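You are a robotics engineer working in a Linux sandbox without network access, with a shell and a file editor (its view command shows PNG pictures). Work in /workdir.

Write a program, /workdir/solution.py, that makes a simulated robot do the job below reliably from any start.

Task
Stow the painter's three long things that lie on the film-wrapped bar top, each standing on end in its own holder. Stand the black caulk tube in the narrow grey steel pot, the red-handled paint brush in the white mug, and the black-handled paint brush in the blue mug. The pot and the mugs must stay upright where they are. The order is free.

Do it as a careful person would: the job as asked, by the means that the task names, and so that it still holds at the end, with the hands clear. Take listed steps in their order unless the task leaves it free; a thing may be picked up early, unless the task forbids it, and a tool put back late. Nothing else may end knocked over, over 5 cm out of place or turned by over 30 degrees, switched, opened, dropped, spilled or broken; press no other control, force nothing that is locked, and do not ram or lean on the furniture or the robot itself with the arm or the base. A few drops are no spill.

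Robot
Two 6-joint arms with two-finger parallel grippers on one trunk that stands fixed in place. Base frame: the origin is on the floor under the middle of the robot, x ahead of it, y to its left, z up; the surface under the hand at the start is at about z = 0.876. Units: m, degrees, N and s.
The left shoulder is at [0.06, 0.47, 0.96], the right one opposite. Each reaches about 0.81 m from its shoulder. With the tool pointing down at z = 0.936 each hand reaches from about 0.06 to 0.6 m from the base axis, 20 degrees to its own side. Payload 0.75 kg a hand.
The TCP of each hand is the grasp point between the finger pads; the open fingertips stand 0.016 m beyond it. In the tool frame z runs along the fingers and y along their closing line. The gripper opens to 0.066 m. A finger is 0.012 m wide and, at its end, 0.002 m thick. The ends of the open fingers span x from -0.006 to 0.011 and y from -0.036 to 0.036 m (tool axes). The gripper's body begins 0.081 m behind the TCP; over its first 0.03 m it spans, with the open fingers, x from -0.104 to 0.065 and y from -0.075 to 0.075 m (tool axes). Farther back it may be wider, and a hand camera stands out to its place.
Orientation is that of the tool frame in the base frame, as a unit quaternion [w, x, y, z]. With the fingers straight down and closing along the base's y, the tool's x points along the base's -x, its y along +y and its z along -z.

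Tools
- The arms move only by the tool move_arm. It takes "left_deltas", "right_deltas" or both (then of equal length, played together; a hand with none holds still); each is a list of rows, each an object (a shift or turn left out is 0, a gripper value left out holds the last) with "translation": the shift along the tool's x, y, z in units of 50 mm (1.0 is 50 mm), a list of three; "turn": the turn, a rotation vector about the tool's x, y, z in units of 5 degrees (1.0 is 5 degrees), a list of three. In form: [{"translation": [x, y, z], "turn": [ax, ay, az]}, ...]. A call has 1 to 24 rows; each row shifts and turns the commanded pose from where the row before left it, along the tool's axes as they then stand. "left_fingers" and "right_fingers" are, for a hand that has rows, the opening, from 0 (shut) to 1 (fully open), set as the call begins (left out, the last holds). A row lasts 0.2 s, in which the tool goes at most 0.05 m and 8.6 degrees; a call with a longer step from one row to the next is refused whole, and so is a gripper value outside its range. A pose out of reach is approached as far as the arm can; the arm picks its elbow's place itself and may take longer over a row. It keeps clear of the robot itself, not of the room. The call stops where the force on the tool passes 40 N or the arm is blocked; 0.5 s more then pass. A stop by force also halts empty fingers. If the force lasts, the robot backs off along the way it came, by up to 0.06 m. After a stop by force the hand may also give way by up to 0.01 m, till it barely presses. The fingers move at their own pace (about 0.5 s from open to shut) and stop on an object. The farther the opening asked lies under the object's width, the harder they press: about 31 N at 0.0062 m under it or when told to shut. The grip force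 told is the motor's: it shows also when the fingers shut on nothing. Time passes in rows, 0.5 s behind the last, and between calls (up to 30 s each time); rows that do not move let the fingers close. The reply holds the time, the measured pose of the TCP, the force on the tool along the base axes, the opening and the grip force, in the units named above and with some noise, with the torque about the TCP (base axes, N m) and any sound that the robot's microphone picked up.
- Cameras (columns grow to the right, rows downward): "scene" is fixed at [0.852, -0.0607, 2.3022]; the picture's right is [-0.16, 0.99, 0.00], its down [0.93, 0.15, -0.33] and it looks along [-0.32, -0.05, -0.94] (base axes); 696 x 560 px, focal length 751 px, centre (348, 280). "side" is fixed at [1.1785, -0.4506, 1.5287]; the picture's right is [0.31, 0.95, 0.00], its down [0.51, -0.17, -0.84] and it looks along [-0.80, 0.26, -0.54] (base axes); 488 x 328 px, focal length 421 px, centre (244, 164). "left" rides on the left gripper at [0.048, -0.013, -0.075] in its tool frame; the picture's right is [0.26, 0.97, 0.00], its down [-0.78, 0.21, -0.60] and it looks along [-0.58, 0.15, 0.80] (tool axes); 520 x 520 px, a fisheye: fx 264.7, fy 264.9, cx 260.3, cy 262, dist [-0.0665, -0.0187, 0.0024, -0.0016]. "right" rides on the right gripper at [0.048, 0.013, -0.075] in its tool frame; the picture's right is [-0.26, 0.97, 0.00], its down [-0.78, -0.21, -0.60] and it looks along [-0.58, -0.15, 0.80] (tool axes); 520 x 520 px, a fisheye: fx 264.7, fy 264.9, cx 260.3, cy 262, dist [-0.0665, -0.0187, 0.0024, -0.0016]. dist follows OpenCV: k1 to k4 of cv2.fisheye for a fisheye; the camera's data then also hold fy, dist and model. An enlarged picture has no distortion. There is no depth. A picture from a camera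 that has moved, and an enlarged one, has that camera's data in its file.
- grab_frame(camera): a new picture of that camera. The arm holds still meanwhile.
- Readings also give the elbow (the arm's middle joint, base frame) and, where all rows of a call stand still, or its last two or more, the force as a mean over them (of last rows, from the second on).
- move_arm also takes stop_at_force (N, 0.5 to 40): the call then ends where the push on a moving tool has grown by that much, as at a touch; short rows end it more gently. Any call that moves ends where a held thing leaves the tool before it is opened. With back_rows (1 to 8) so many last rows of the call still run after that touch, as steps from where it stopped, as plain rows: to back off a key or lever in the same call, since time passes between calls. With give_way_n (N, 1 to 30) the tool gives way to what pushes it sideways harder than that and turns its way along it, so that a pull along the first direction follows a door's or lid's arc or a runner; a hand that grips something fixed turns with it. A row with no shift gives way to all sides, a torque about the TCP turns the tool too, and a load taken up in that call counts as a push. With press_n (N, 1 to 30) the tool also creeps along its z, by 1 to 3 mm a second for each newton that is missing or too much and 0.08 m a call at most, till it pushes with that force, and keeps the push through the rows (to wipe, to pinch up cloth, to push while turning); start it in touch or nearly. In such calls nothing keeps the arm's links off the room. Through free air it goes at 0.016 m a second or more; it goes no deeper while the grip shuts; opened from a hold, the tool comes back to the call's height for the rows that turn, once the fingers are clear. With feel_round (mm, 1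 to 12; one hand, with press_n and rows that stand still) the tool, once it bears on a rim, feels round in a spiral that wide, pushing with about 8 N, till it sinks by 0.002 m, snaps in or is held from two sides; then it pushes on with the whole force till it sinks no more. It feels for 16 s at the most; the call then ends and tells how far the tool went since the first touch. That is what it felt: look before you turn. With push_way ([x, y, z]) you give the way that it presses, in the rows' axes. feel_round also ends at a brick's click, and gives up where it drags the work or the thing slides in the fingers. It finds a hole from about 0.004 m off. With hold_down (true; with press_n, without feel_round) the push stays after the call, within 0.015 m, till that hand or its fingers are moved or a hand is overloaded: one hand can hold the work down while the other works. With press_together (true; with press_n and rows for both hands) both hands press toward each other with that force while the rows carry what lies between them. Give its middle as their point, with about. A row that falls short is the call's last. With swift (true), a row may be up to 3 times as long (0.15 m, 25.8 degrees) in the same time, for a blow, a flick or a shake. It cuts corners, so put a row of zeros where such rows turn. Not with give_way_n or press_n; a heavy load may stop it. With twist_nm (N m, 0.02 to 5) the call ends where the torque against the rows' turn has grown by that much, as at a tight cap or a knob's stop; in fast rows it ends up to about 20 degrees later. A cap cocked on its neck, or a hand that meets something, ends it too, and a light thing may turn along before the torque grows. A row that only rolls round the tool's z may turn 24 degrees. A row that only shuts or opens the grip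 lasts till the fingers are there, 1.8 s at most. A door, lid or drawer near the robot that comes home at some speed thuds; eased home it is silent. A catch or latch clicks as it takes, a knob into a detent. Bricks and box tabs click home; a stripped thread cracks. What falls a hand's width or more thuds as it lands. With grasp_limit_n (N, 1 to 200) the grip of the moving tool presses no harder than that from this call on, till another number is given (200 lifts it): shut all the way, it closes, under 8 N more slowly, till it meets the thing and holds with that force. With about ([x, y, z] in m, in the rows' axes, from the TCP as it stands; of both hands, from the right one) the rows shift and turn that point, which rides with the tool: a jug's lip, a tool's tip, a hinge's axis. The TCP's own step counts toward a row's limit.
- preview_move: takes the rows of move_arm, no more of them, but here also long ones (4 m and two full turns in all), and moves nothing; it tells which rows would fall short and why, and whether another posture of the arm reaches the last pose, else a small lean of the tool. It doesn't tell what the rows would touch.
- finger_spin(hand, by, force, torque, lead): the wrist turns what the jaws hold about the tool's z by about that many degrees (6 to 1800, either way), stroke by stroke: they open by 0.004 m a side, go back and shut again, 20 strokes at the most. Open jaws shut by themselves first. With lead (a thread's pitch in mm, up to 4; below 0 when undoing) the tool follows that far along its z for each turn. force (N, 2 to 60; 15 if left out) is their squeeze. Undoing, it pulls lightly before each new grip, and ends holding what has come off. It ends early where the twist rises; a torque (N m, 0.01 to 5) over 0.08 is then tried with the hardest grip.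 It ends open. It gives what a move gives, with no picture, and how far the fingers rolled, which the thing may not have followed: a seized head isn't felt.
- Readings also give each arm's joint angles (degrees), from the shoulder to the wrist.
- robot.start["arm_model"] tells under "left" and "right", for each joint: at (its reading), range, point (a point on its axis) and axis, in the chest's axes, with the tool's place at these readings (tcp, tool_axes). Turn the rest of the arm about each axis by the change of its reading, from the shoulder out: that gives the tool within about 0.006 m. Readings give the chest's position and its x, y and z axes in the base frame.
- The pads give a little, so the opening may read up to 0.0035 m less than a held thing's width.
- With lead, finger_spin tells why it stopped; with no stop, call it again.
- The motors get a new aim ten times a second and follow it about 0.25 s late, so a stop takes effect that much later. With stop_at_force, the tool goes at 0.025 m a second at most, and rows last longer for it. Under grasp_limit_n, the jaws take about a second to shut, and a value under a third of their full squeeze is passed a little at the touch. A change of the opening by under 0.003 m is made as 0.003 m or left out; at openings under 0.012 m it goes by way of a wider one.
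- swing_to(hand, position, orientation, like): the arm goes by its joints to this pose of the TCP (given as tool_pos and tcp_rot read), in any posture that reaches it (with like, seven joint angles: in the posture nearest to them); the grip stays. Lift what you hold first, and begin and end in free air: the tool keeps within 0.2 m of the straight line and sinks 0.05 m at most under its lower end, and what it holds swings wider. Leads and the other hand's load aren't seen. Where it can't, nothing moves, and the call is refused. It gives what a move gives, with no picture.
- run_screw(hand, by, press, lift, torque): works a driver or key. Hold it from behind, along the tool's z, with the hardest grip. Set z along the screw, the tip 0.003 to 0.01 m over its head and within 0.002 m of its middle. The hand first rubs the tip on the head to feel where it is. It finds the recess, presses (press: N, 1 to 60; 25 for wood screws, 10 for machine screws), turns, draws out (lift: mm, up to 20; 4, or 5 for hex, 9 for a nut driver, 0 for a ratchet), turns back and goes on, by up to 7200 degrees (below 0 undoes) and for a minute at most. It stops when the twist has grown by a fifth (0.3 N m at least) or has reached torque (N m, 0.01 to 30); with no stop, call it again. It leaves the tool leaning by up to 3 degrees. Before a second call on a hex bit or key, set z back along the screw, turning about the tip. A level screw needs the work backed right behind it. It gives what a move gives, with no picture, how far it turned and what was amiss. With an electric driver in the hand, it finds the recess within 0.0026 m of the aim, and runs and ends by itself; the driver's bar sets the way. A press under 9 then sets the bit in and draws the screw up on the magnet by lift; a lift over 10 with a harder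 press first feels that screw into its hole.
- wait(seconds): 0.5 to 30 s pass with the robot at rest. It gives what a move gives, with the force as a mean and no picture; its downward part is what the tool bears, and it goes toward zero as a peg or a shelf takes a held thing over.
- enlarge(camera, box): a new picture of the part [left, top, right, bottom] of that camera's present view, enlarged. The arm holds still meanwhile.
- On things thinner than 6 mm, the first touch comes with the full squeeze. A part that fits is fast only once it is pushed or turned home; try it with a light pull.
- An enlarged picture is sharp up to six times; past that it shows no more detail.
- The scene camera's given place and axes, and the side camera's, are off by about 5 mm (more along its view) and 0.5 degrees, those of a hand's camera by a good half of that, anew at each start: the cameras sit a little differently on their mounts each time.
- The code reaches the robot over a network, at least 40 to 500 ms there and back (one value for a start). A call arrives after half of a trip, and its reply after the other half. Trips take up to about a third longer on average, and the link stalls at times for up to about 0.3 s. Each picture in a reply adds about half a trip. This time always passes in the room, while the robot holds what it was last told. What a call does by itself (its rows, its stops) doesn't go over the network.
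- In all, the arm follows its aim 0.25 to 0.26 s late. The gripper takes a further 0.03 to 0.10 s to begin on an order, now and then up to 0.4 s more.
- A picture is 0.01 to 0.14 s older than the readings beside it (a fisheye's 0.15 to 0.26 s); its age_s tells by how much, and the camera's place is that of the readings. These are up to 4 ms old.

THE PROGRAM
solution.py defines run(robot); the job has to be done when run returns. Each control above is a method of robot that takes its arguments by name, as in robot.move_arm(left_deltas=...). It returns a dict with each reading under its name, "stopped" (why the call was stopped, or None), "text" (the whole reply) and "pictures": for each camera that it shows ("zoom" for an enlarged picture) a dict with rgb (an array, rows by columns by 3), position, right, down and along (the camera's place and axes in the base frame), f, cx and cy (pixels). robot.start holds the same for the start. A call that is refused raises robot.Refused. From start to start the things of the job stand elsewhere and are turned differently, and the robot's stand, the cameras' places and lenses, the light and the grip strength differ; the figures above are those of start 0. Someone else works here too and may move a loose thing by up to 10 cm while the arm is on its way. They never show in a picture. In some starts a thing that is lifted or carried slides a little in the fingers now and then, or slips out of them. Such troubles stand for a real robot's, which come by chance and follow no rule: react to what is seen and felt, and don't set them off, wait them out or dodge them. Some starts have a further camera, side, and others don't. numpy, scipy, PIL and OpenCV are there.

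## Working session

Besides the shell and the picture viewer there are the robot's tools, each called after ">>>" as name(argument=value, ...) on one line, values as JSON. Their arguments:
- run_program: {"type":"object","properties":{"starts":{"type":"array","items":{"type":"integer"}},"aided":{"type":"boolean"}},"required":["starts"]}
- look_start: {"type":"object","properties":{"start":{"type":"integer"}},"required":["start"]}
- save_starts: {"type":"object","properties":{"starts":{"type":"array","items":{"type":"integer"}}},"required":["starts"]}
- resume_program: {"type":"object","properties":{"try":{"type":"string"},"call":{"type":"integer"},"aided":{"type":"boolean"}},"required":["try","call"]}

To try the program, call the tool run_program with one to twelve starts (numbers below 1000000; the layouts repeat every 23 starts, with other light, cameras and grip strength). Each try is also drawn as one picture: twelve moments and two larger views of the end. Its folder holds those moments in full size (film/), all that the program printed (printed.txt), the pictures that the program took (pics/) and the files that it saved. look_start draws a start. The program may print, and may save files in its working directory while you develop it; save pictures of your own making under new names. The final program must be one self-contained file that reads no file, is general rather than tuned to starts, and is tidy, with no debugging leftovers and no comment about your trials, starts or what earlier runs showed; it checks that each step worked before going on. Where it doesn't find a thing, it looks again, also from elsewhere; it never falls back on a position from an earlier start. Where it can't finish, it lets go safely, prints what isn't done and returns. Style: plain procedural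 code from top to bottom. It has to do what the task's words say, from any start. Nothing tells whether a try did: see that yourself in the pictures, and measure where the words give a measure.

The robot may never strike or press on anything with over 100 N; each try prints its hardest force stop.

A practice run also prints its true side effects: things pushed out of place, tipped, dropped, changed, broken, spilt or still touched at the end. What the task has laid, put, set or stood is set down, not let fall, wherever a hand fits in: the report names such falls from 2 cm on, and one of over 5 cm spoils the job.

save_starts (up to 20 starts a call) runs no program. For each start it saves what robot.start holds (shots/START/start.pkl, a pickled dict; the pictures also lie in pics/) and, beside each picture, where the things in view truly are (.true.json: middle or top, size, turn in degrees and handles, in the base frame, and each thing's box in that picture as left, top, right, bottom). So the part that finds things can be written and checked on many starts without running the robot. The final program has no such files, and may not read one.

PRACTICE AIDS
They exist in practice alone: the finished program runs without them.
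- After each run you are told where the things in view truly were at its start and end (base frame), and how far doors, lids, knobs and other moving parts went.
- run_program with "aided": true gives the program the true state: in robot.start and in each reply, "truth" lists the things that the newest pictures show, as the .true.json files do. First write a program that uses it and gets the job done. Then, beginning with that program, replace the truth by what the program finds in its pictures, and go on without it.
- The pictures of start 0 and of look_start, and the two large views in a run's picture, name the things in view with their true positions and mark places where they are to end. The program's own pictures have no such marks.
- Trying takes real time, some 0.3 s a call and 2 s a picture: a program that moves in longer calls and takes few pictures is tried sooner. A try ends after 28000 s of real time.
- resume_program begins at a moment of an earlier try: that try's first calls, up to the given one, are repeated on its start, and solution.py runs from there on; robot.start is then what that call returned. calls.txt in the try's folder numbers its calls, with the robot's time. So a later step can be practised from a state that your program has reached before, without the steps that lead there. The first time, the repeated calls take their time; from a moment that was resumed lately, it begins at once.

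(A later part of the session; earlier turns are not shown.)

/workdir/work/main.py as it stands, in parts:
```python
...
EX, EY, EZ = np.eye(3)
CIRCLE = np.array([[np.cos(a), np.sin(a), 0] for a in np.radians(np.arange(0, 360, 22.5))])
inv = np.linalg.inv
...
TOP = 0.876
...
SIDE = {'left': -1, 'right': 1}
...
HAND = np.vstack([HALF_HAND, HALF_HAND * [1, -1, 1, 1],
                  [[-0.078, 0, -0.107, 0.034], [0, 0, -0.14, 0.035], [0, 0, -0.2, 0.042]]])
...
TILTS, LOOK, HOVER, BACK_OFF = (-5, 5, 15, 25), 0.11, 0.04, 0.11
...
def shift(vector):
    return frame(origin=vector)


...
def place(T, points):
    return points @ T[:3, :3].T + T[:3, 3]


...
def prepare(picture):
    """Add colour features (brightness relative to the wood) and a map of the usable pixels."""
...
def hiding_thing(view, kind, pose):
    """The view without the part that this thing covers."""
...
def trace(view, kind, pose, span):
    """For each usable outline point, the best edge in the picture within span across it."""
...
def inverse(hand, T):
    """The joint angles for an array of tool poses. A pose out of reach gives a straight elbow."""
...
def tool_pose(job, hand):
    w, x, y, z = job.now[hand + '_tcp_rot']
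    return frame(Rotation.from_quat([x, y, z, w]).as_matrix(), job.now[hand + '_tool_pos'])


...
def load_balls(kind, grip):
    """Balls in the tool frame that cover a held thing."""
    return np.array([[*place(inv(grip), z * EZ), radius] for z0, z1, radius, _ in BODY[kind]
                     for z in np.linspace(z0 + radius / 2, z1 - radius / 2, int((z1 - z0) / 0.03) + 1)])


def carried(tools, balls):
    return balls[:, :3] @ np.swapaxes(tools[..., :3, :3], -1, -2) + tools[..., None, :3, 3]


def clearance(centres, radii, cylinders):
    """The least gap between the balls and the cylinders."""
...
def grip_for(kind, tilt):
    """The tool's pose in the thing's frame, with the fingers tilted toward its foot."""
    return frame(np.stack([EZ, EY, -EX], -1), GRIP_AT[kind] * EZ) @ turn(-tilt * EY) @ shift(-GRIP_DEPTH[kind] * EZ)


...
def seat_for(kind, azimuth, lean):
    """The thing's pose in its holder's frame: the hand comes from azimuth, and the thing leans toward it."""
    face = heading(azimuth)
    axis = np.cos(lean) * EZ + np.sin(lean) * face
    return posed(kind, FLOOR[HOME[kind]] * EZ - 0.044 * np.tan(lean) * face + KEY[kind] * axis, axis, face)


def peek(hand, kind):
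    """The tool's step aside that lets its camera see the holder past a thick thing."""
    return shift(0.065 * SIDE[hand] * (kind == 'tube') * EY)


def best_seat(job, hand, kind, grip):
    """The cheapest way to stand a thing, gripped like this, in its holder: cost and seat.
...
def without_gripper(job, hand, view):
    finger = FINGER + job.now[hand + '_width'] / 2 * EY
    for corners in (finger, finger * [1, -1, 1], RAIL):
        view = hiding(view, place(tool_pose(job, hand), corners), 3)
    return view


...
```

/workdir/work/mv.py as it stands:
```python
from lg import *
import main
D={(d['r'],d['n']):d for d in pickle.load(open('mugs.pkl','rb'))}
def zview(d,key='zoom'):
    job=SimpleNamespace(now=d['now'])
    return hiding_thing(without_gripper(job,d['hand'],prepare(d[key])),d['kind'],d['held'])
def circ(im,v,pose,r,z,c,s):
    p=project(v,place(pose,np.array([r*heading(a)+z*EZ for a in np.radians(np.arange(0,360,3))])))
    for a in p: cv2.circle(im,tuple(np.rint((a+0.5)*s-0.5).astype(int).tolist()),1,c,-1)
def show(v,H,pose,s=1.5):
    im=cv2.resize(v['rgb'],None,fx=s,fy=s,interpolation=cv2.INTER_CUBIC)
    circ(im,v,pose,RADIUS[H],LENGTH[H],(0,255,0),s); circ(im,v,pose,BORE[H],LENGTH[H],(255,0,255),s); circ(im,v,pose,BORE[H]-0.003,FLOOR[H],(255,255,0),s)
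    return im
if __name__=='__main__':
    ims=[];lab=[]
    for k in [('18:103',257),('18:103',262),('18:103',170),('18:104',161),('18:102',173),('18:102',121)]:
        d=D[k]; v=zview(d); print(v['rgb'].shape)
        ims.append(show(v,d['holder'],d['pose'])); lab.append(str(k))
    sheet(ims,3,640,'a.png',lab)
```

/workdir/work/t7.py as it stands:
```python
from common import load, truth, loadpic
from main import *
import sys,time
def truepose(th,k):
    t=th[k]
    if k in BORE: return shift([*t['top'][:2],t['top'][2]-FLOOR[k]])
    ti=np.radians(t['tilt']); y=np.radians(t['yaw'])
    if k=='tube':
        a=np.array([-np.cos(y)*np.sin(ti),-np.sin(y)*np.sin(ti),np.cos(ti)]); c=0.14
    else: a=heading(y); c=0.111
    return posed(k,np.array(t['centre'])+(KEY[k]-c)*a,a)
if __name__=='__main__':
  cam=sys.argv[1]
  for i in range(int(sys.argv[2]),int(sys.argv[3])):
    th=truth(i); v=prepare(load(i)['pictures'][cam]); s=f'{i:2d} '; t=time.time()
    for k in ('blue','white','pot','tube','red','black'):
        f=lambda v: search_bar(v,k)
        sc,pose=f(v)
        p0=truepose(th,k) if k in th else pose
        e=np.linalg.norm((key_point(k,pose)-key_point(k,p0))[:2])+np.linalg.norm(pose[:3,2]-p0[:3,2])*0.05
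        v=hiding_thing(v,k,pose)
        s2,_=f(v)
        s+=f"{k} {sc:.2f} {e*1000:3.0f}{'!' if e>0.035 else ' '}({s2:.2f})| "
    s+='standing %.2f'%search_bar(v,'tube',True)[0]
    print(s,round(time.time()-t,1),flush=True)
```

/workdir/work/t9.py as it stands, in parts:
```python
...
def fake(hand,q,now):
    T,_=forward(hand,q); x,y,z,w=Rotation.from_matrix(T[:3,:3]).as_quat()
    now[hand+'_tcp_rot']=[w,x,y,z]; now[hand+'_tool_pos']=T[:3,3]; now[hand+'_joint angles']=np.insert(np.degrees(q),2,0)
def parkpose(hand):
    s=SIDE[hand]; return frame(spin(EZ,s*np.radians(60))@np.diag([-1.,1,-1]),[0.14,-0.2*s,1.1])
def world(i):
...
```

View /workdir/work/a.png

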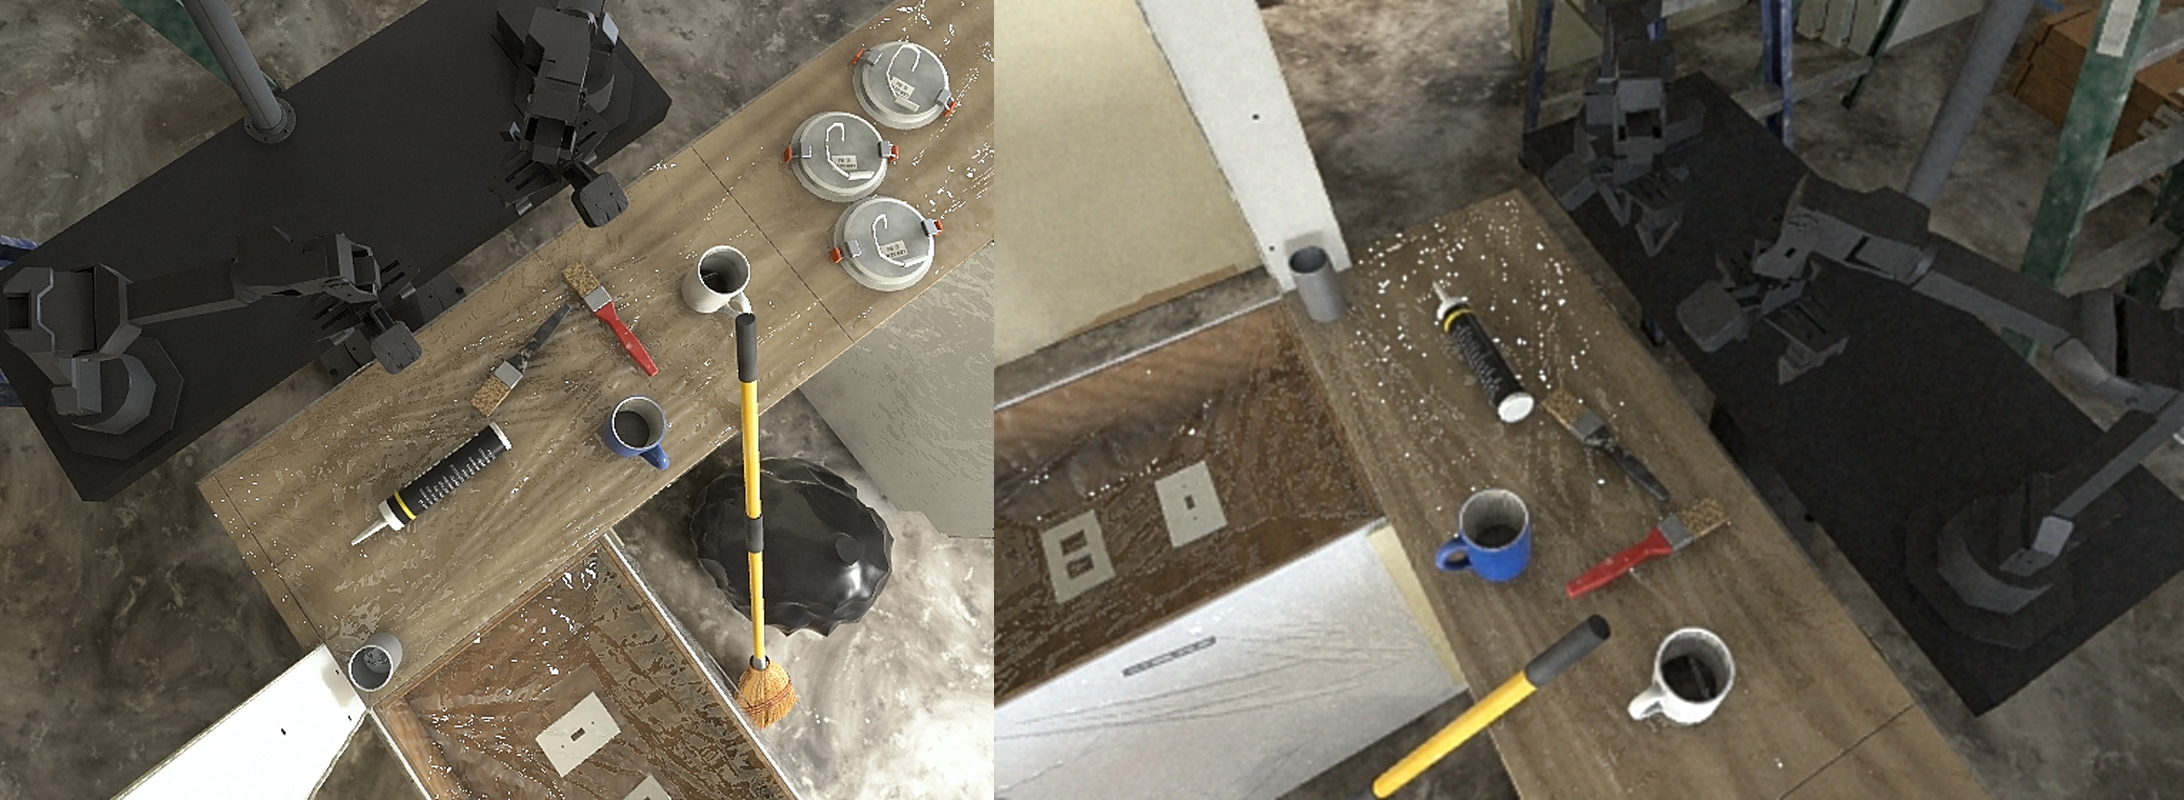

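```bash
cd /workdir/work; cat > q4.py <<'E'
from t9 import *
import main, pickle
from mv import D
d=D[('18:104',29)]; T0=tool_pose(SimpleNamespace(now=d['now']),'right'); w=prepare(d['wide'])
def cam(T):
    M=T@inv(T0); v=dict(w,position=place(M,w['position']),**{k:M[:3,:3]@w[k] for k in('right','down','along')})
    x,y,z,q=Rotation.from_matrix(T[:3,:3]).as_quat()
    return without_gripper(SimpleNamespace(now={'right_tcp_rot':[q,x,y,z],'right_tool_pos':T[:3,3],'right_width':0.044}),'right',v)
W={i:world(i) for i in (7,10,15,18,0)}
for pk in [(0.055,-0.025),(0.065,0),(0.065,-0.02),(0.075,-0.02),(0.075,-0.035),(0.085,-0.035),(0.085,-0.05),(0.1,-0.05),(0.1,-0.07)]:
    main.peek=lambda hand,kind: shift([0,pk[0],pk[1]])
    s=str(pk)
    for tilt in (11,20):
        g=grip_for('tube',np.radians(tilt)); T=shift([0.55,-0.3,TOP+0.14])@seat_for('tube',2,0)@g@main.peek(0,0)
        v=hiding_thing(cam(T),'tube',T@inv(g))
        u=[trace(v,'pot',shift(np.array([0.55,-0.3,TOP])+e),0.002)['usable'].mean() for e in [0*EZ]+list(0.01*CIRCLE[::4])]
        s+=' vis %.2f min %.2f'%(u[0],min(u))
    for i,(P,o) in W.items():
        job=SimpleNamespace(now={},poses=P,held=None,missing=set(),grip=None)
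        for h in SIDE: fake(h,inverse(h,parkpose(h)),job.now)
        wall=[(np.array([x,-0.53,0.8])+o,np.array([x,-0.53,2])+o,0.03) for x in (0.6,0.64,0.68)]
        k='tube'; h='right'; g=grip_for(k,np.radians(15)); c2,seat=best_seat(job,h,k,g)
        hov=shift((0.1+HOVER)*EZ)@P['pot']@seat@g; B=np.vstack([HAND,load_balls(k,g)])
        s+=' | %d c%.1f az%.0f %.0f'%(i,c2,np.degrees(np.arctan2(seat[1,0],seat[0,0])),1000*clearance(carried(hov@main.peek(h,k),B),B[:,3],wall))
    print(s)
E
python3 q4.py
```

```text
(0.055, -0.025) vis 0.56 min 0.50 vis 0.50 min 0.44 | 7 c0.7 az140 29 | 10 c0.5 az136 10 | 15 c0.1 az124 33 | 18 c0.7 az140 43 | 0 c0.1 az104 104
(0.065, 0) vis 0.88 min 0.72 vis 0.77 min 0.66 | 7 c1.6 az140 4 | 10 c1.3 az132 -8 | 15 c0.3 az112 24 | 18 c1.6 az136 23 | 0 c0.1 az108 92
(0.065, -0.02) vis 0.69 min 0.61 vis 0.62 min 0.52 | 7 c1.1 az140 19 | 10 c0.8 az132 11 | 15 c0.2 az120 34 | 18 c1.0 az136 41 | 0 c0.1 az108 107
(0.075, -0.02) vis 0.67 min 0.66 vis 0.55 min 0.48 | 7 c1.5 az136 21 | 10 c1.0 az132 7 | 15 c0.3 az116 41 | 18 c1.4 az136 39 | 0 c0.1 az112 112
(0.075, -0.035) vis 0.59 min 0.52 vis 0.47 min 0.39 | 7 c1.1 az140 27 | 10 c0.7 az132 20 | 15 c0.2 az120 51 | 18 c1.0 az136 53 | 0 c0.1 az112 123
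(0.085, -0.035) vis 0.56 min 0.48 vis 0.42 min 0.38 | 7 c1.5 az136 33 | 10 c1.0 az132 18 | 15 c0.2 az120 54 | 18 c1.3 az136 51 | 0 c0.1 az116 128
(0.085, -0.05) vis 0.47 min 0.42 vis 0.34 min 0.28 | 7 c1.1 az140 39 | 10 c0.7 az132 32 | 15 c0.2 az124 63 | 18 c1.0 az136 65 | 0 c0.1 az112 141
(0.1, -0.05) vis 0.53 min 0.44 vis 0.39 min 0.30 | 7 c1.6 az136 43 | 10 c1.1 az132 31 | 15 c0.3 az120 71 | 18 c1.4 az136 60 | 0 c0.1 az112 150
(0.1, -0.07) vis 0.38 min 0.30 vis 0.27 min 0.23 | 7 c1.2 az136 62 | 10 c0.7 az132 51 | 15 c0.2 az128 82 | 18 c1.0 az136 79 | 0 c0.1 az108 166
```

```bash
cd /workdir/work; ls; wc -l main.py harness.py; sed -n 1,420p main.py
```

```text
a.png
b.png
c.png
common.py
cr.py
e1.py
e2.py
e3.py
e4.py
e5.py
e6.py
e7.py
e8.py
e9.py
ed1.py
ed2.py
ed3.py
ed4.py
edlib.py
exp_com.py
exp_zoom.py
fr.py
h1.py
h10.py
h2.py
h3.py
h4.py
h5.py
h6.py
h7.py
h8.py
h9.py
harness.py
kin.py
lag.py
lg.py
m0.png
m1.png
m1.py
m2.png
m3.png
main.py
main_v1.py
main_v2.py
main_v3.py
main_v4.py
montage.py
mugref.pkl
mugs.pkl
mugset.py
mv.py
mv2.py
mv3.py
mv4.py
mv5.py
mv6.py
o1.txt
o2.txt
ov.py
p0.txt
p1.txt
pr.sh
q1.py
q2.py
q3.py
q4.py
rel.py
rel2.py
seats.pkl
sim1.py
ss.py
st.py
t1.py
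t10.py
t11.py
t12.py
t13.py
t2.py
t3.py
t4.py
t5.py
t6.py
t7.py
t8.py
t9.py
test1.py
test2.py
tile.py
vis.py
zv.py
 1265 main.py
   76 harness.py
 1341 total
"""Stand the caulk tube and the two paint brushes on end in their holders.

The scene camera finds things and holders. A thing is gripped across its middle with the hand's
camera on the side of its upper end, so that, once it is upright, that camera looks down along
it into the holder. Gripping and inserting are steered by that camera.

Poses are 4 x 4 matrices. A thing's own frame has its origin at the end it will stand on, z along
its length, y across its width and x through its thickness. Lengths are in metres.
"""
import itertools
from types import SimpleNamespace

import cv2
import numpy as np
from scipy.spatial.transform import Rotation

EX, EY, EZ = np.eye(3)
CIRCLE = np.array([[np.cos(a), np.sin(a), 0] for a in np.radians(np.arange(0, 360, 22.5))])
inv = np.linalg.inv

# ---------------------------------------------------------------- the job

TOP = 0.876
KINDS = ('blue', 'white', 'pot', 'tube', 'red', 'black')
HOME = {'tube': 'pot', 'black': 'blue', 'red': 'white'}
NAME = {'tube': 'caulk tube', 'black': 'black-handled brush', 'red': 'red-handled brush',
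        'pot': 'steel pot', 'blue': 'blue mug', 'white': 'white mug'}
LENGTH = {'tube': 0.280, 'black': 0.222, 'red': 0.222, 'pot': 0.100, 'blue': 0.095, 'white': 0.095, 'broom': 0.45}
RADIUS = {'tube': 0.0235, 'black': 0.019, 'red': 0.019, 'pot': 0.030, 'blue': 0.039, 'white': 0.039, 'broom': 0.014}
BORE = {'pot': 0.0273, 'blue': 0.0355, 'white': 0.0355}
FLOOR = {'pot': 0.004, 'blue': 0.007, 'white': 0.007}
# Where along a thing the fingers go (the tube's point of balance, a brush's ferrule), and how far beyond
# the TCP its axis then lies.
GRIP_AT = {'tube': 0.118, 'black': 0.149, 'red': 0.149}
GRIP_DEPTH = {'tube': 0.001, 'black': 0.012, 'red': 0.012}
# The point on its axis by which a thing is placed: grip point, rim, or lower end of the broom's grip.
KEY = {**GRIP_AT, **{holder: LENGTH[holder] for holder in BORE}, 'broom': 0.1}
# The middle of the tube's yellow ring, and the end of its barrel.
RING, SHOULDER = 0.183, 0.215
# Each body as cylinders along its z axis: from, to, radius, offset along x.
BRUSH = ((0, 0.125, 0.012, 0), (0.125, 0.222, 0.02, 0))
MUG = ((0, 0.095, 0.039, 0), (0.015, 0.085, 0.024, 0.052))
BODY = {'tube': ((0, SHOULDER, 0.024, 0), (SHOULDER, 0.28, 0.007, 0)), 'black': BRUSH, 'red': BRUSH,
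        'pot': ((0, 0.1, 0.03, 0),), 'blue': MUG, 'white': MUG, 'broom': ((-0.01, 0.5, 0.025, 0),)}
# A brush handle's corners: place along it, half width, half thickness.
HANDLE = np.array([[0, 0.0065, 0.005], [0.061, 0.0115, 0.0065], [0.109, 0.0083, 0.0065], [0.135, 0.018, 0.007]])

# ---------------------------------------------------------------- the robot

SIDE = {'left': -1, 'right': 1}
UPPER_ARM, FOREARM, WRIST, ELBOW_OFFSET = 0.3059, 0.300, 0.1997, np.radians(11.31)
# Joint ranges used; the wrist stays bent one way, clear of its singular straight posture.
LOW = np.radians([-100, -50, 18, -173, 14, -173])
HIGH = np.radians([100, 69, 165, 173, 125, 173])
# Balls (x, y, z, radius in the tool frame) that cover half of the open hand.
HALF_HAND = np.array([[0.002, 0.036, 0.008, 0.008], [0.004, 0.042, -0.02, 0.014], [0.008, 0.047, -0.052, 0.024],
                      [0, 0.055, -0.093, 0.03], [0, 0.02, -0.093, 0.033], [0.053, 0.013, -0.083, 0.013]])
HAND = np.vstack([HALF_HAND, HALF_HAND * [1, -1, 1, 1],
                  [[-0.078, 0, -0.107, 0.034], [0, 0, -0.14, 0.035], [0, 0, -0.2, 0.042]]])
# Corners of a finger (y from its pad) and of the rail, which hide part of the hand camera's view.
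FINGER = np.array([[-0.004, 0, 0.017], [0.008, 0, 0.017], [0.008, 0.004, 0.017], [-0.016, 0, -0.075],
                   [0.024, 0, -0.055], [0.032, 0.015, -0.05], [0.032, 0.025, -0.055], [-0.016, 0.03, -0.075]])
RAIL = np.array(list(itertools.product((-0.03, 0.01), (-0.08, 0.08), (-0.074, -0.085))))

# Tilts of the grip (degrees), height of the first look at a thing, height of its foot over the rim
# before it goes in, and how far the hand draws back after letting go.
TILTS, LOOK, HOVER, BACK_OFF = (-5, 5, 15, 25), 0.11, 0.04, 0.11
# On the way in: the foot's height over the rim at each look, and how closely it keeps to the middle till then.
STAGES = {'tube': ((0.03, 0.002), (0.012, 0.0012), (-0.015, 0.0012), (-0.05, 0.002)),
          'black': ((0.02, 0.004), (-0.03, 0.004)), 'red': ((0.02, 0.004), (-0.03, 0.004))}
# The upward force that is more than the joints' friction accounts for.
TOUCH = 12
STILL = {'translation': [0, 0, 0]}


class Setback(Exception):
    """A step did not work out."""


# ---------------------------------------------------------------- poses

def unit(v):
    return v / np.maximum(np.linalg.norm(v, axis=-1, keepdims=True), 1e-12)


def frame(axes=np.eye(3), origin=(0, 0, 0)):
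    T = np.zeros(np.broadcast_shapes(np.shape(axes)[:-2], np.shape(origin)[:-1]) + (4, 4))
    T[..., :3, :3], T[..., :3, 3], T[..., 3, 3] = axes, origin, 1
    return T


def shift(vector):
    return frame(origin=vector)


def turn(vector, about=np.zeros(3)):
    R = Rotation.from_rotvec(vector).as_matrix()
    return frame(R, about - R @ about)


def place(T, points):
    return points @ T[:3, :3].T + T[:3, 3]


def spin(axis, angles):
    """Rotation matrices about one axis, for an array of angles."""
    K, angles = np.cross(np.eye(3), axis), np.asarray(angles)[..., None, None]
    return np.eye(3) + np.sin(angles) * K + (1 - np.cos(angles)) * (K @ K)


def difference(a, b):
    """The shift and the rotation vector from pose a to pose b, in the axes of a."""
    step = inv(a) @ b
    return step[:3, 3], Rotation.from_matrix(step[:3, :3]).as_rotvec()


def turn_between(a, b):
    """The rotation vector that takes direction a to direction b."""
    axis = np.cross(a, b)
    return unit(axis) * np.arctan2(np.linalg.norm(axis), a @ b)


def key_point(kind, pose):
    return place(pose, KEY[kind] * EZ)


def level(kind, standing):
    """The height of the key point of a thing that stands or lies on the crumpled film."""
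    return TOP + (0.003 + KEY[kind] if standing else 0.027 if kind == 'tube' else 0.016)


def posed(kind, point, axis, face=EZ):
    """The pose with the key point at point, z along axis and x toward face."""
    y = unit(np.cross(axis, face))
    return frame(np.stack([np.cross(y, axis), y, axis], -1), point - KEY[kind] * axis)


def upright(pose):
    return pose[2, 2] > 0.5


def facing(kind, pose, face):
    """The same thing with x toward face; one that lies is taken to lie level."""
    return posed(kind, key_point(kind, pose), unit(pose[:3, 2] * [1, 1, upright(pose)]), face)


def heading(angle):
    return np.array([np.cos(angle), np.sin(angle), 0])


# ---------------------------------------------------------------- seeing

# The colour step expected across an edge, as weights on (brightness, redness, blueness).
DARK, PALE, GREY, RED = (-1.6, -1.0, 1.8), (1.0, -1.0, 2.6), (0, -2.0, 4.5), (0, 2.2, 0)
BRIGHTER, DARKER, YELLOWER, LESS_YELLOW = (2.2, 0, 0), (-2.2, 0, 0), (0.6, 0, -1.2), (-0.6, 0, 1.2)
DULL, YELLOW, ANY = (-1.0, -1.5, 3.0), (1.5, 0, -1.2), (0, 0, 0)
# Lowest and highest (brightness, redness, blueness) of a colour, and the stretches of each thing that have it.
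COLOUR = {'dark': ((0, -1, -0.25), (0.85, 0.2, 0.3)), 'pale': ((0.75, -1, -0.19), (2, 0.15, 0.2)),
          'red': ((0, 0.3, -2), (2, 2, 0)), 'yellow': ((0.5, -1, -2), (2, 0.35, -0.36)),
          'brown': ((0.5, 0, -0.6), (1.7, 0.35, -0.2)), 'blue': ((0, -2, 0.17), (2, 0.1, 3)),
          'grey': ((0, -1, -0.19), (1.3, 0.15, 0.2)), 'lit': ((0.6, -1, -2), (2, 0.35, -0.05)),
          'steel': ((0.25, -1, -0.32), (1.05, 0.15, 0.2)), 'tan': ((0.15, 0.08, -0.6), (1.05, 0.35, -0.22)),
          'dim': ((0, -2, -2), (0.62, 2, 2))}
STRETCHES = {'tube': ((0.02, 0.17, 'dark'), (0.181, 0.185, 'yellow'), (0.203, 0.213, 'pale')),
             'black': ((0.02, 0.12, 'grey'), (0.14, 0.16, 'pale'), (0.175, 0.215, 'brown')),
             'red': ((0.02, 0.12, 'red'), (0.14, 0.16, 'pale'), (0.175, 0.215, 'brown')),
             'broom': ((0.01, 0.09, 'grey'), (0.11, 0.25, 'lit'))}
# What becomes of a brush's colours once it is upright and turned from the light.
SHADED = {'pale': 'steel', 'brown': 'tan'}
# The likeness from which on a thing counts as found.
SURE = 0.52
# How far from a rough or a close guess edges are sought, round by round.
COARSE, FINE = (0.012, 0.008, 0.005, 0.003, 0.002), (0.003, 0.002, 0.001)


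def project(view, points):
    d = points - view['position']
    x, y, z = d @ view['right'], d @ view['down'], d @ view['along']
    if 'dist' in view:
        r = np.maximum(np.hypot(x, y), 1e-9)
        angle = np.minimum(np.arctan2(r, z), 1.4)
        scale = angle * np.polyval(np.append(view['dist'][::-1], 1), angle ** 2) / r
    else:
        scale = 1 / np.maximum(z, 0.005)
    return np.stack([view['cx'] - 0.5 + view['f'] * x * scale,
                     view['cy'] - 0.5 + view.get('fy', view['f']) * y * scale], -1)


def sample(image, pixels):
    pixels = pixels.astype(np.float32)
    return cv2.remap(image, pixels[..., 0], pixels[..., 1], cv2.INTER_LINEAR)


def prepare(picture):
    """Add colour features (brightness relative to the wood) and a map of the usable pixels."""
    rgb = cv2.GaussianBlur(picture['rgb'].astype(np.float32), (0, 0), 0.7)
    light = rgb.mean(-1)
    red = (rgb[..., 0] - rgb[..., 1]) / (light + 15)
    blue = (rgb[..., 2] - (rgb[..., 0] + rgb[..., 1]) / 2) / (light + 15)
    wood = (blue < -0.15) & (blue > -0.5)
    usual = np.median(light[wood]) if wood.mean() > 0.02 else 120
    clear = np.ones(light.shape, np.float32)
    if 'dist' in picture:
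        v, u = np.indices(light.shape)
        clear[np.hypot(u - picture['cx'], v - picture['cy']) > 0.48 * len(light)] = 0
    features = np.dstack([np.minimum(light / usual, 1.8), red, blue]).astype(np.float32)
    return dict(picture, features=features, clear=clear)


def hiding(view, corners, margin=2):
    """The view without the part that a convex body with these corners covers."""
    clear, middle, t = view['clear'].copy(), corners.mean(0), np.linspace(0, 1, 7)[:, None]
    pairs = np.array(list(itertools.combinations(corners, 2)))
    a, b = pairs[:, :1], pairs[:, 1:]
    fans = np.concatenate([middle + t * (a - middle), a + t * (b - a), b + t * (middle - b)], 1)
    covered = np.zeros(clear.shape, np.uint8)
    for fan in np.rint(np.clip(project(view, fans), -9000, 9000)).astype(np.int32):
        cv2.fillPoly(covered, [fan], 1)
    clear[cv2.dilate(covered, np.ones((2 * margin + 1,) * 2, np.uint8)) > 0] = 0
    return dict(view, clear=clear)


def hiding_thing(view, kind, pose):
    """The view without the part that this thing covers."""
    if kind in ('red', 'black'):
        parts = [(0, 0.125, 0.007, 0.012), (0.125, LENGTH[kind], 0.008, 0.019)]
    else:
        parts = [(0, SHOULDER if kind == 'tube' else LENGTH[kind], RADIUS[kind], RADIUS[kind])]
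    for z0, z1, half_x, half_y in parts:
        corners = np.vstack([CIRCLE * [half_x, half_y, 0] + z * EZ for z in (z0, z1)])
        view = hiding(view, place(pose, corners))
    return view


def straight(a, b, outward, step, count):
    t = (np.arange(count)[:, None] + 0.5) / count
    return [(np.array(a) * (1 - t) + np.array(b) * t, unit(np.subtract(b, a)), outward, step)]


def flanks(eye, z0, z1, r0, r1, step, count):
    """The two outlines of a cone about the z axis."""
    half = np.arccos(min((r0 + r1) / 2 / max(np.hypot(*eye[:2]), 1e-6), 1))
    sides = [heading(np.arctan2(eye[1], eye[0]) + a) for a in (-half, half)]
    return [straight(r0 * n + z0 * EZ, r1 * n + z1 * EZ, n, step, count)[0] for n in sides]


def arc(eye, z, r, near, outward, step, count):
    """The near or far part of a circle about the z axis; outward is (radial, axial)."""
    half = np.arccos(min(r / max(np.hypot(*eye[:2]), 1e-6), 1))
    spread = np.linspace(-0.85, 0.85, count)
    angles = np.arctan2(eye[1], eye[0]) + (spread * half if near else np.pi + spread * (np.pi - half))
    n = np.array([heading(a) for a in angles])
    return [(r * n + z * EZ, np.cross(EZ, n), outward[0] * n + outward[1] * EZ, step)]


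def end_on(kind, eye):
    """Whether this is the tube, seen so steeply from its nozzle's end that only its pale shoulder stands out."""
    return kind == 'tube' and eye[2] - SHOULDER > 2 * np.hypot(*eye[:2])


def on_floor(kind, eye, points):
    """Which of these points on a mug's floor are seen through its mouth, by an eye near enough to tell."""
    crossing = points + (eye - points) * (LENGTH[kind] - FLOOR[kind]) / (eye[2] - FLOOR[kind])
    return (np.hypot(*crossing[:, :2].T) < BORE[kind] - 0.003) & (eye[2] < 0.45)


def outline(kind, eye, standing):
    """A thing's edges seen from eye, in its own frame: points, tangents, outward ways, colour steps."""
    r, length = RADIUS[kind], LENGTH[kind]
    if kind in BORE:
        wall, bore = PALE if kind == 'white' else GREY, BORE[kind]
        # From right above, the outer wall is hidden, and a mug's rounded lip shows no inner edge.
        beside = np.hypot(*eye[:2]) > r + 0.012
        parts = arc(eye, length, r, False, (1, 1), wall, 16 if beside or kind == 'pot' else 28)
        if beside or kind == 'pot':
            parts += arc(eye, length, bore, beside, (-1, 0), BRIGHTER, 16)
        if beside:
            parts += arc(eye, 0.002, r, True, (1, -1), wall, 8) + flanks(eye, 0.01, length, r, r, wall, 6)
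        if kind == 'pot':
            parts += arc(eye, length, bore, False, (-1, 0), BRIGHTER, 12)
        else:
            points, tangents, outward, step = arc(eye, FLOOR[kind], bore - 0.002, False, (1, 0), DARKER, 16)[0]
            seen = on_floor(kind, eye, points)
            parts += [(points[seen], tangents[seen], outward[seen], step)]
    elif end_on(kind, eye):
        parts = arc(eye, SHOULDER, r, False, (1, 1), PALE, 18) + arc(eye, 0.2008, r, True, (1, -1), PALE, 12)
    elif kind == 'tube':
        parts = flanks(eye, 0.012, 0.176, r, r, DARK, 14) + flanks(eye, 0.225, 0.277, 0.0068, 0.0032, PALE, 3)
        parts += arc(eye, 0.001, r, eye[2] > 0, (1, -1), PALE, 9)
        for z, step in ((0.0098, BRIGHTER), (0.1797, LESS_YELLOW), (0.1862, YELLOWER), (0.2008, DARKER)):
            parts += arc(eye, z, r, True, (0, 1), step, 7)
    elif kind == 'broom':
        parts = flanks(eye, 0.005, 0.095, r, r, DULL, 10) + flanks(eye, 0.11, 0.25, 0.0115, 0.0115, YELLOW, 8)
        parts += arc(eye, 0, r, eye[2] > 0, (1, -1), DULL, 5) + arc(eye, 0.1, r, True, (0, 1), DARKER, 5)
    else:
        # An upright brush is seen against the room, and its steel shows no colour of its own.
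        handle, face, parts = RED if kind == 'red' else DULL, np.sign(eye[0]), []
        for side in (-1, 1):
            x = -face if side * eye[1] > 0.015 else face
            corners = [(x * (thick - 0.001), side * wide, z) for z, wide, thick in HANDLE]
            for a, b, count in zip(corners, corners[1:], (6, 5, 3)):
                parts += straight(a, b, side * EY, handle, count)
            parts += straight((x * 0.007, side * 0.0187, 0.138), (x * 0.007, side * 0.0187, 0.164), side * EY,
                              ANY if standing else PALE, 5)
            if standing:
                parts += straight((x * 0.006, side * 0.018, 0.168), (x * 0.005, side * 0.019, 0.22), side * EY, ANY, 7)
        x = -face if eye[2] < 0 else face
        parts += straight((x * 0.004, -0.005, 0), (x * 0.004, 0.005, 0), -EZ, handle, 3)
        parts += straight((face * 0.008, -0.016, 0.166), (face * 0.008, 0.016, 0.166), EZ, GREY, 5)
        parts += straight((face * 0.0075, -0.015, 0.135), (face * 0.0075, 0.015, 0.135), EZ,
                          RED if kind == 'red' else DARKER, 5)
        if standing:
            x = -face if eye[2] > length else face
            parts += straight((x * 0.005, -0.017, length), (x * 0.005, 0.017, length), EZ, ANY, 7)
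    return [np.vstack([np.broadcast_to(part[i], part[0].shape) for part in parts]) for i in range(4)]


def drawn(view, kind, pose, mapping):
    """The outline through a mapping to a plane: own points, mapped points, their normals, colour steps."""
    points, tangents, outward, steps = outline(kind, place(inv(pose), view['position']), upright(pose))
    at, ahead, aside = (mapping(place(pose, points + 1e-4 * d)) for d in (0, tangents, outward))
    normals = unit((ahead - at)[:, ::-1] * [1, -1])
    return points, at, normals * np.sign(((aside - at) * normals).sum(-1, keepdims=True)), steps


def trace(view, kind, pose, span):
    """For each usable outline point, the best edge in the picture within span across it."""
    points, at, normals, steps = drawn(view, kind, pose, lambda X: project(view, X))
    scale = view['f'] / np.linalg.norm(place(pose, points) - view['position'], axis=-1)
    pitch = np.maximum(span * scale, 2.0) / 10
    t = np.arange(-10, 11)
    line = at[:, None] + (pitch[:, None] * t)[..., None] * normals[:, None]
    gap = (np.maximum(1.5, 2 * pitch)[:, None] * normals)[:, None]
    change = sample(view['features'], line - gap) - sample(view['features'], line + gap)
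    contrast = np.where(steps.any(-1)[:, None], (change * steps[:, None]).sum(-1), np.abs(change) @ (1.5, 1.5, 2))
    usable = sample(view['clear'], line - gap) * sample(view['clear'], line + gap) > 0.99
    contrast = np.maximum(contrast, 0) * usable
    best = (np.tanh(contrast) * np.exp(-0.5 * (t / 9) ** 2)).argmax(1)
    peak = contrast * (np.abs(t - t[best, None]) <= np.maximum(3, 2 / pitch)[:, None])
    mass = np.maximum(peak - 0.6 * peak.max(1, keepdims=True), 0) + 1e-9
    offset = (mass * t).sum(1) / mass.sum(1) * pitch
    return {'points': points, 'found': at + offset[:, None] * normals, 'normals': normals, 'scale': scale,
            'offset': offset, 'usable': usable[:, 10], 'strength': np.minimum(peak.max(1), 1) * usable[:, 10]}


def has_colour(view, points, colour):
    """For rows of points: 1 where the picture has this colour, 0 where it has not, NaN where it is hidden."""
    pixels = project(view, points)
    values, (low, high) = sample(view['features'], pixels), COLOUR[colour]
    return np.where(sample(view['clear'], pixels) > 0.99, ((values > low) & (values < high)).all(-1), np.nan)


def colour_share(view, points, colour):
    """The share of the visible points that have this colour, or None if none is visible."""
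    hits = has_colour(view, points[None], colour) if len(points) else np.nan
    return np.nanmean(hits) if np.isfinite(hits).any() else None


def likeness(view, kind, pose):
    """From 0 to 1: how well the picture's edges and colours agree with this thing at this pose."""
    edge = trace(view, kind, pose, 0.002)
    hits = edge['strength'] * np.exp(-0.5 * (edge['offset'] / np.hypot(1.2, 0.0008 * edge['scale'])) ** 2)
    score = hits.sum() / max(edge['usable'].sum(), 0.4 * len(hits))
    eye = place(inv(pose), view['position'])
    if kind in BORE:
        score *= np.exp(-(np.hypot(*pose[:2, 2]) / 0.35) ** 4)
        if kind == 'pot':
            return score
        shell = np.array([r * heading(a) + z * EZ for r, z in ((0.039, 0.03), (0.039, 0.07), (0.055, 0.08))
                          for a in np.radians(np.arange(0, 360, 6))])
        bluish = (colour_share(view, place(pose, shell), 'blue') or 0) > 0.015
        floor = np.vstack([0.015 * CIRCLE, 0.028 * CIRCLE]) + FLOOR[kind] * EZ
        dim = colour_share(view, place(pose, floor[on_floor(kind, eye, floor)]), 'dim')
        return score * (1 if bluish == (kind == 'blue') else 0.6) * (1 if dim is None else 0.6 + 0.4 * dim)
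    if end_on(kind, eye):
        return score ** 2 * (colour_share(view, place(pose, 0.016 * CIRCLE + SHOULDER * EZ), 'pale') or 0)
    face = np.sign(eye[0]) * 0.007 * EX if kind in ('red', 'black') else RADIUS[kind] * unit(eye * [1, 1, 0])
    for z0, z1, colour in STRETCHES[kind]:
        points = np.array([face + z * EZ + aside * np.cross(EZ, unit(face))
                           for z in np.linspace(z0, z1, 8) for aside in (-0.004, 0, 0.004)])
        colour = SHADED.get(colour, colour) if kind != 'tube' and upright(pose) else colour
        # At a grazing angle a glossy surface shows the room instead of its own colour.
        share = colour_share(view, place(pose, points[unit(eye - points) @ unit(face) > 0.35]), colour)
        score *= 0.85 if share is None else 0.5 + 0.5 * min(share / 0.7, 1)
    if kind == 'black':
        score *= 1 - (colour_share(view, place(pose, np.outer(np.linspace(0.02, 0.12, 10), EZ)), 'red') or 0)
    return score


def fit(views, kind, guess, freedom, spans):
    """Pull a pose onto the pictures' edges. freedom: how far it may shift and turn along its own axes."""
    def moved(x):
        x = x * freedom
        return guess @ shift(x[:3]) @ turn(x[3:], KEY[kind] * EZ)

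    def misfit(x):
        pose = moved(x)
        at = np.vstack([project(view, place(pose, edge['points'])) for view, edge in zip(views, edges)])
        return ((at - found) * normals).sum(-1) / np.hypot(1.0, span * scale / 4)

    x = np.zeros(6)
    for span in spans:
        edges = [trace(view, kind, moved(x), span) for view in views]
        found, normals, scale, strength = (np.concatenate([edge[key] for edge in edges])
                                           for key in ('found', 'normals', 'scale', 'strength'))
        for _ in range(3):
            r = misfit(x)
            J = np.stack([(misfit(x + 1e-3 * e) - r) / 1e-3 for e in np.eye(6)], -1)
            weight = strength ** 2 / (1 + r * r)
            x = x - np.linalg.solve(J.T * weight @ J + np.eye(6), J.T @ (weight * r) + x)
    return np.mean([likeness(view, kind, moved(x)) for view in views]), moved(x)


def slide(view, kind, centre, half, poses, count, cell=0.004):
    """Slide the poses over a level window about centre. Returns the best places as (score, pose)."""
    n, pad, eye = np.ceil(np.array(half) / cell).astype(int), int(0.2 / cell), view['position']
    gx, gy = np.meshgrid(*[np.arange(-k - pad, k + pad + 1) * cell for k in n], indexing='ij')
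    pixels = project(view, centre + np.stack([gx, gy, 0 * gx], -1))
    blur = 0.35 * cell * view['f'] / np.linalg.norm(centre - eye)
    plan = sample(cv2.GaussianBlur(view['features'], (0, 0), blur), pixels)
```

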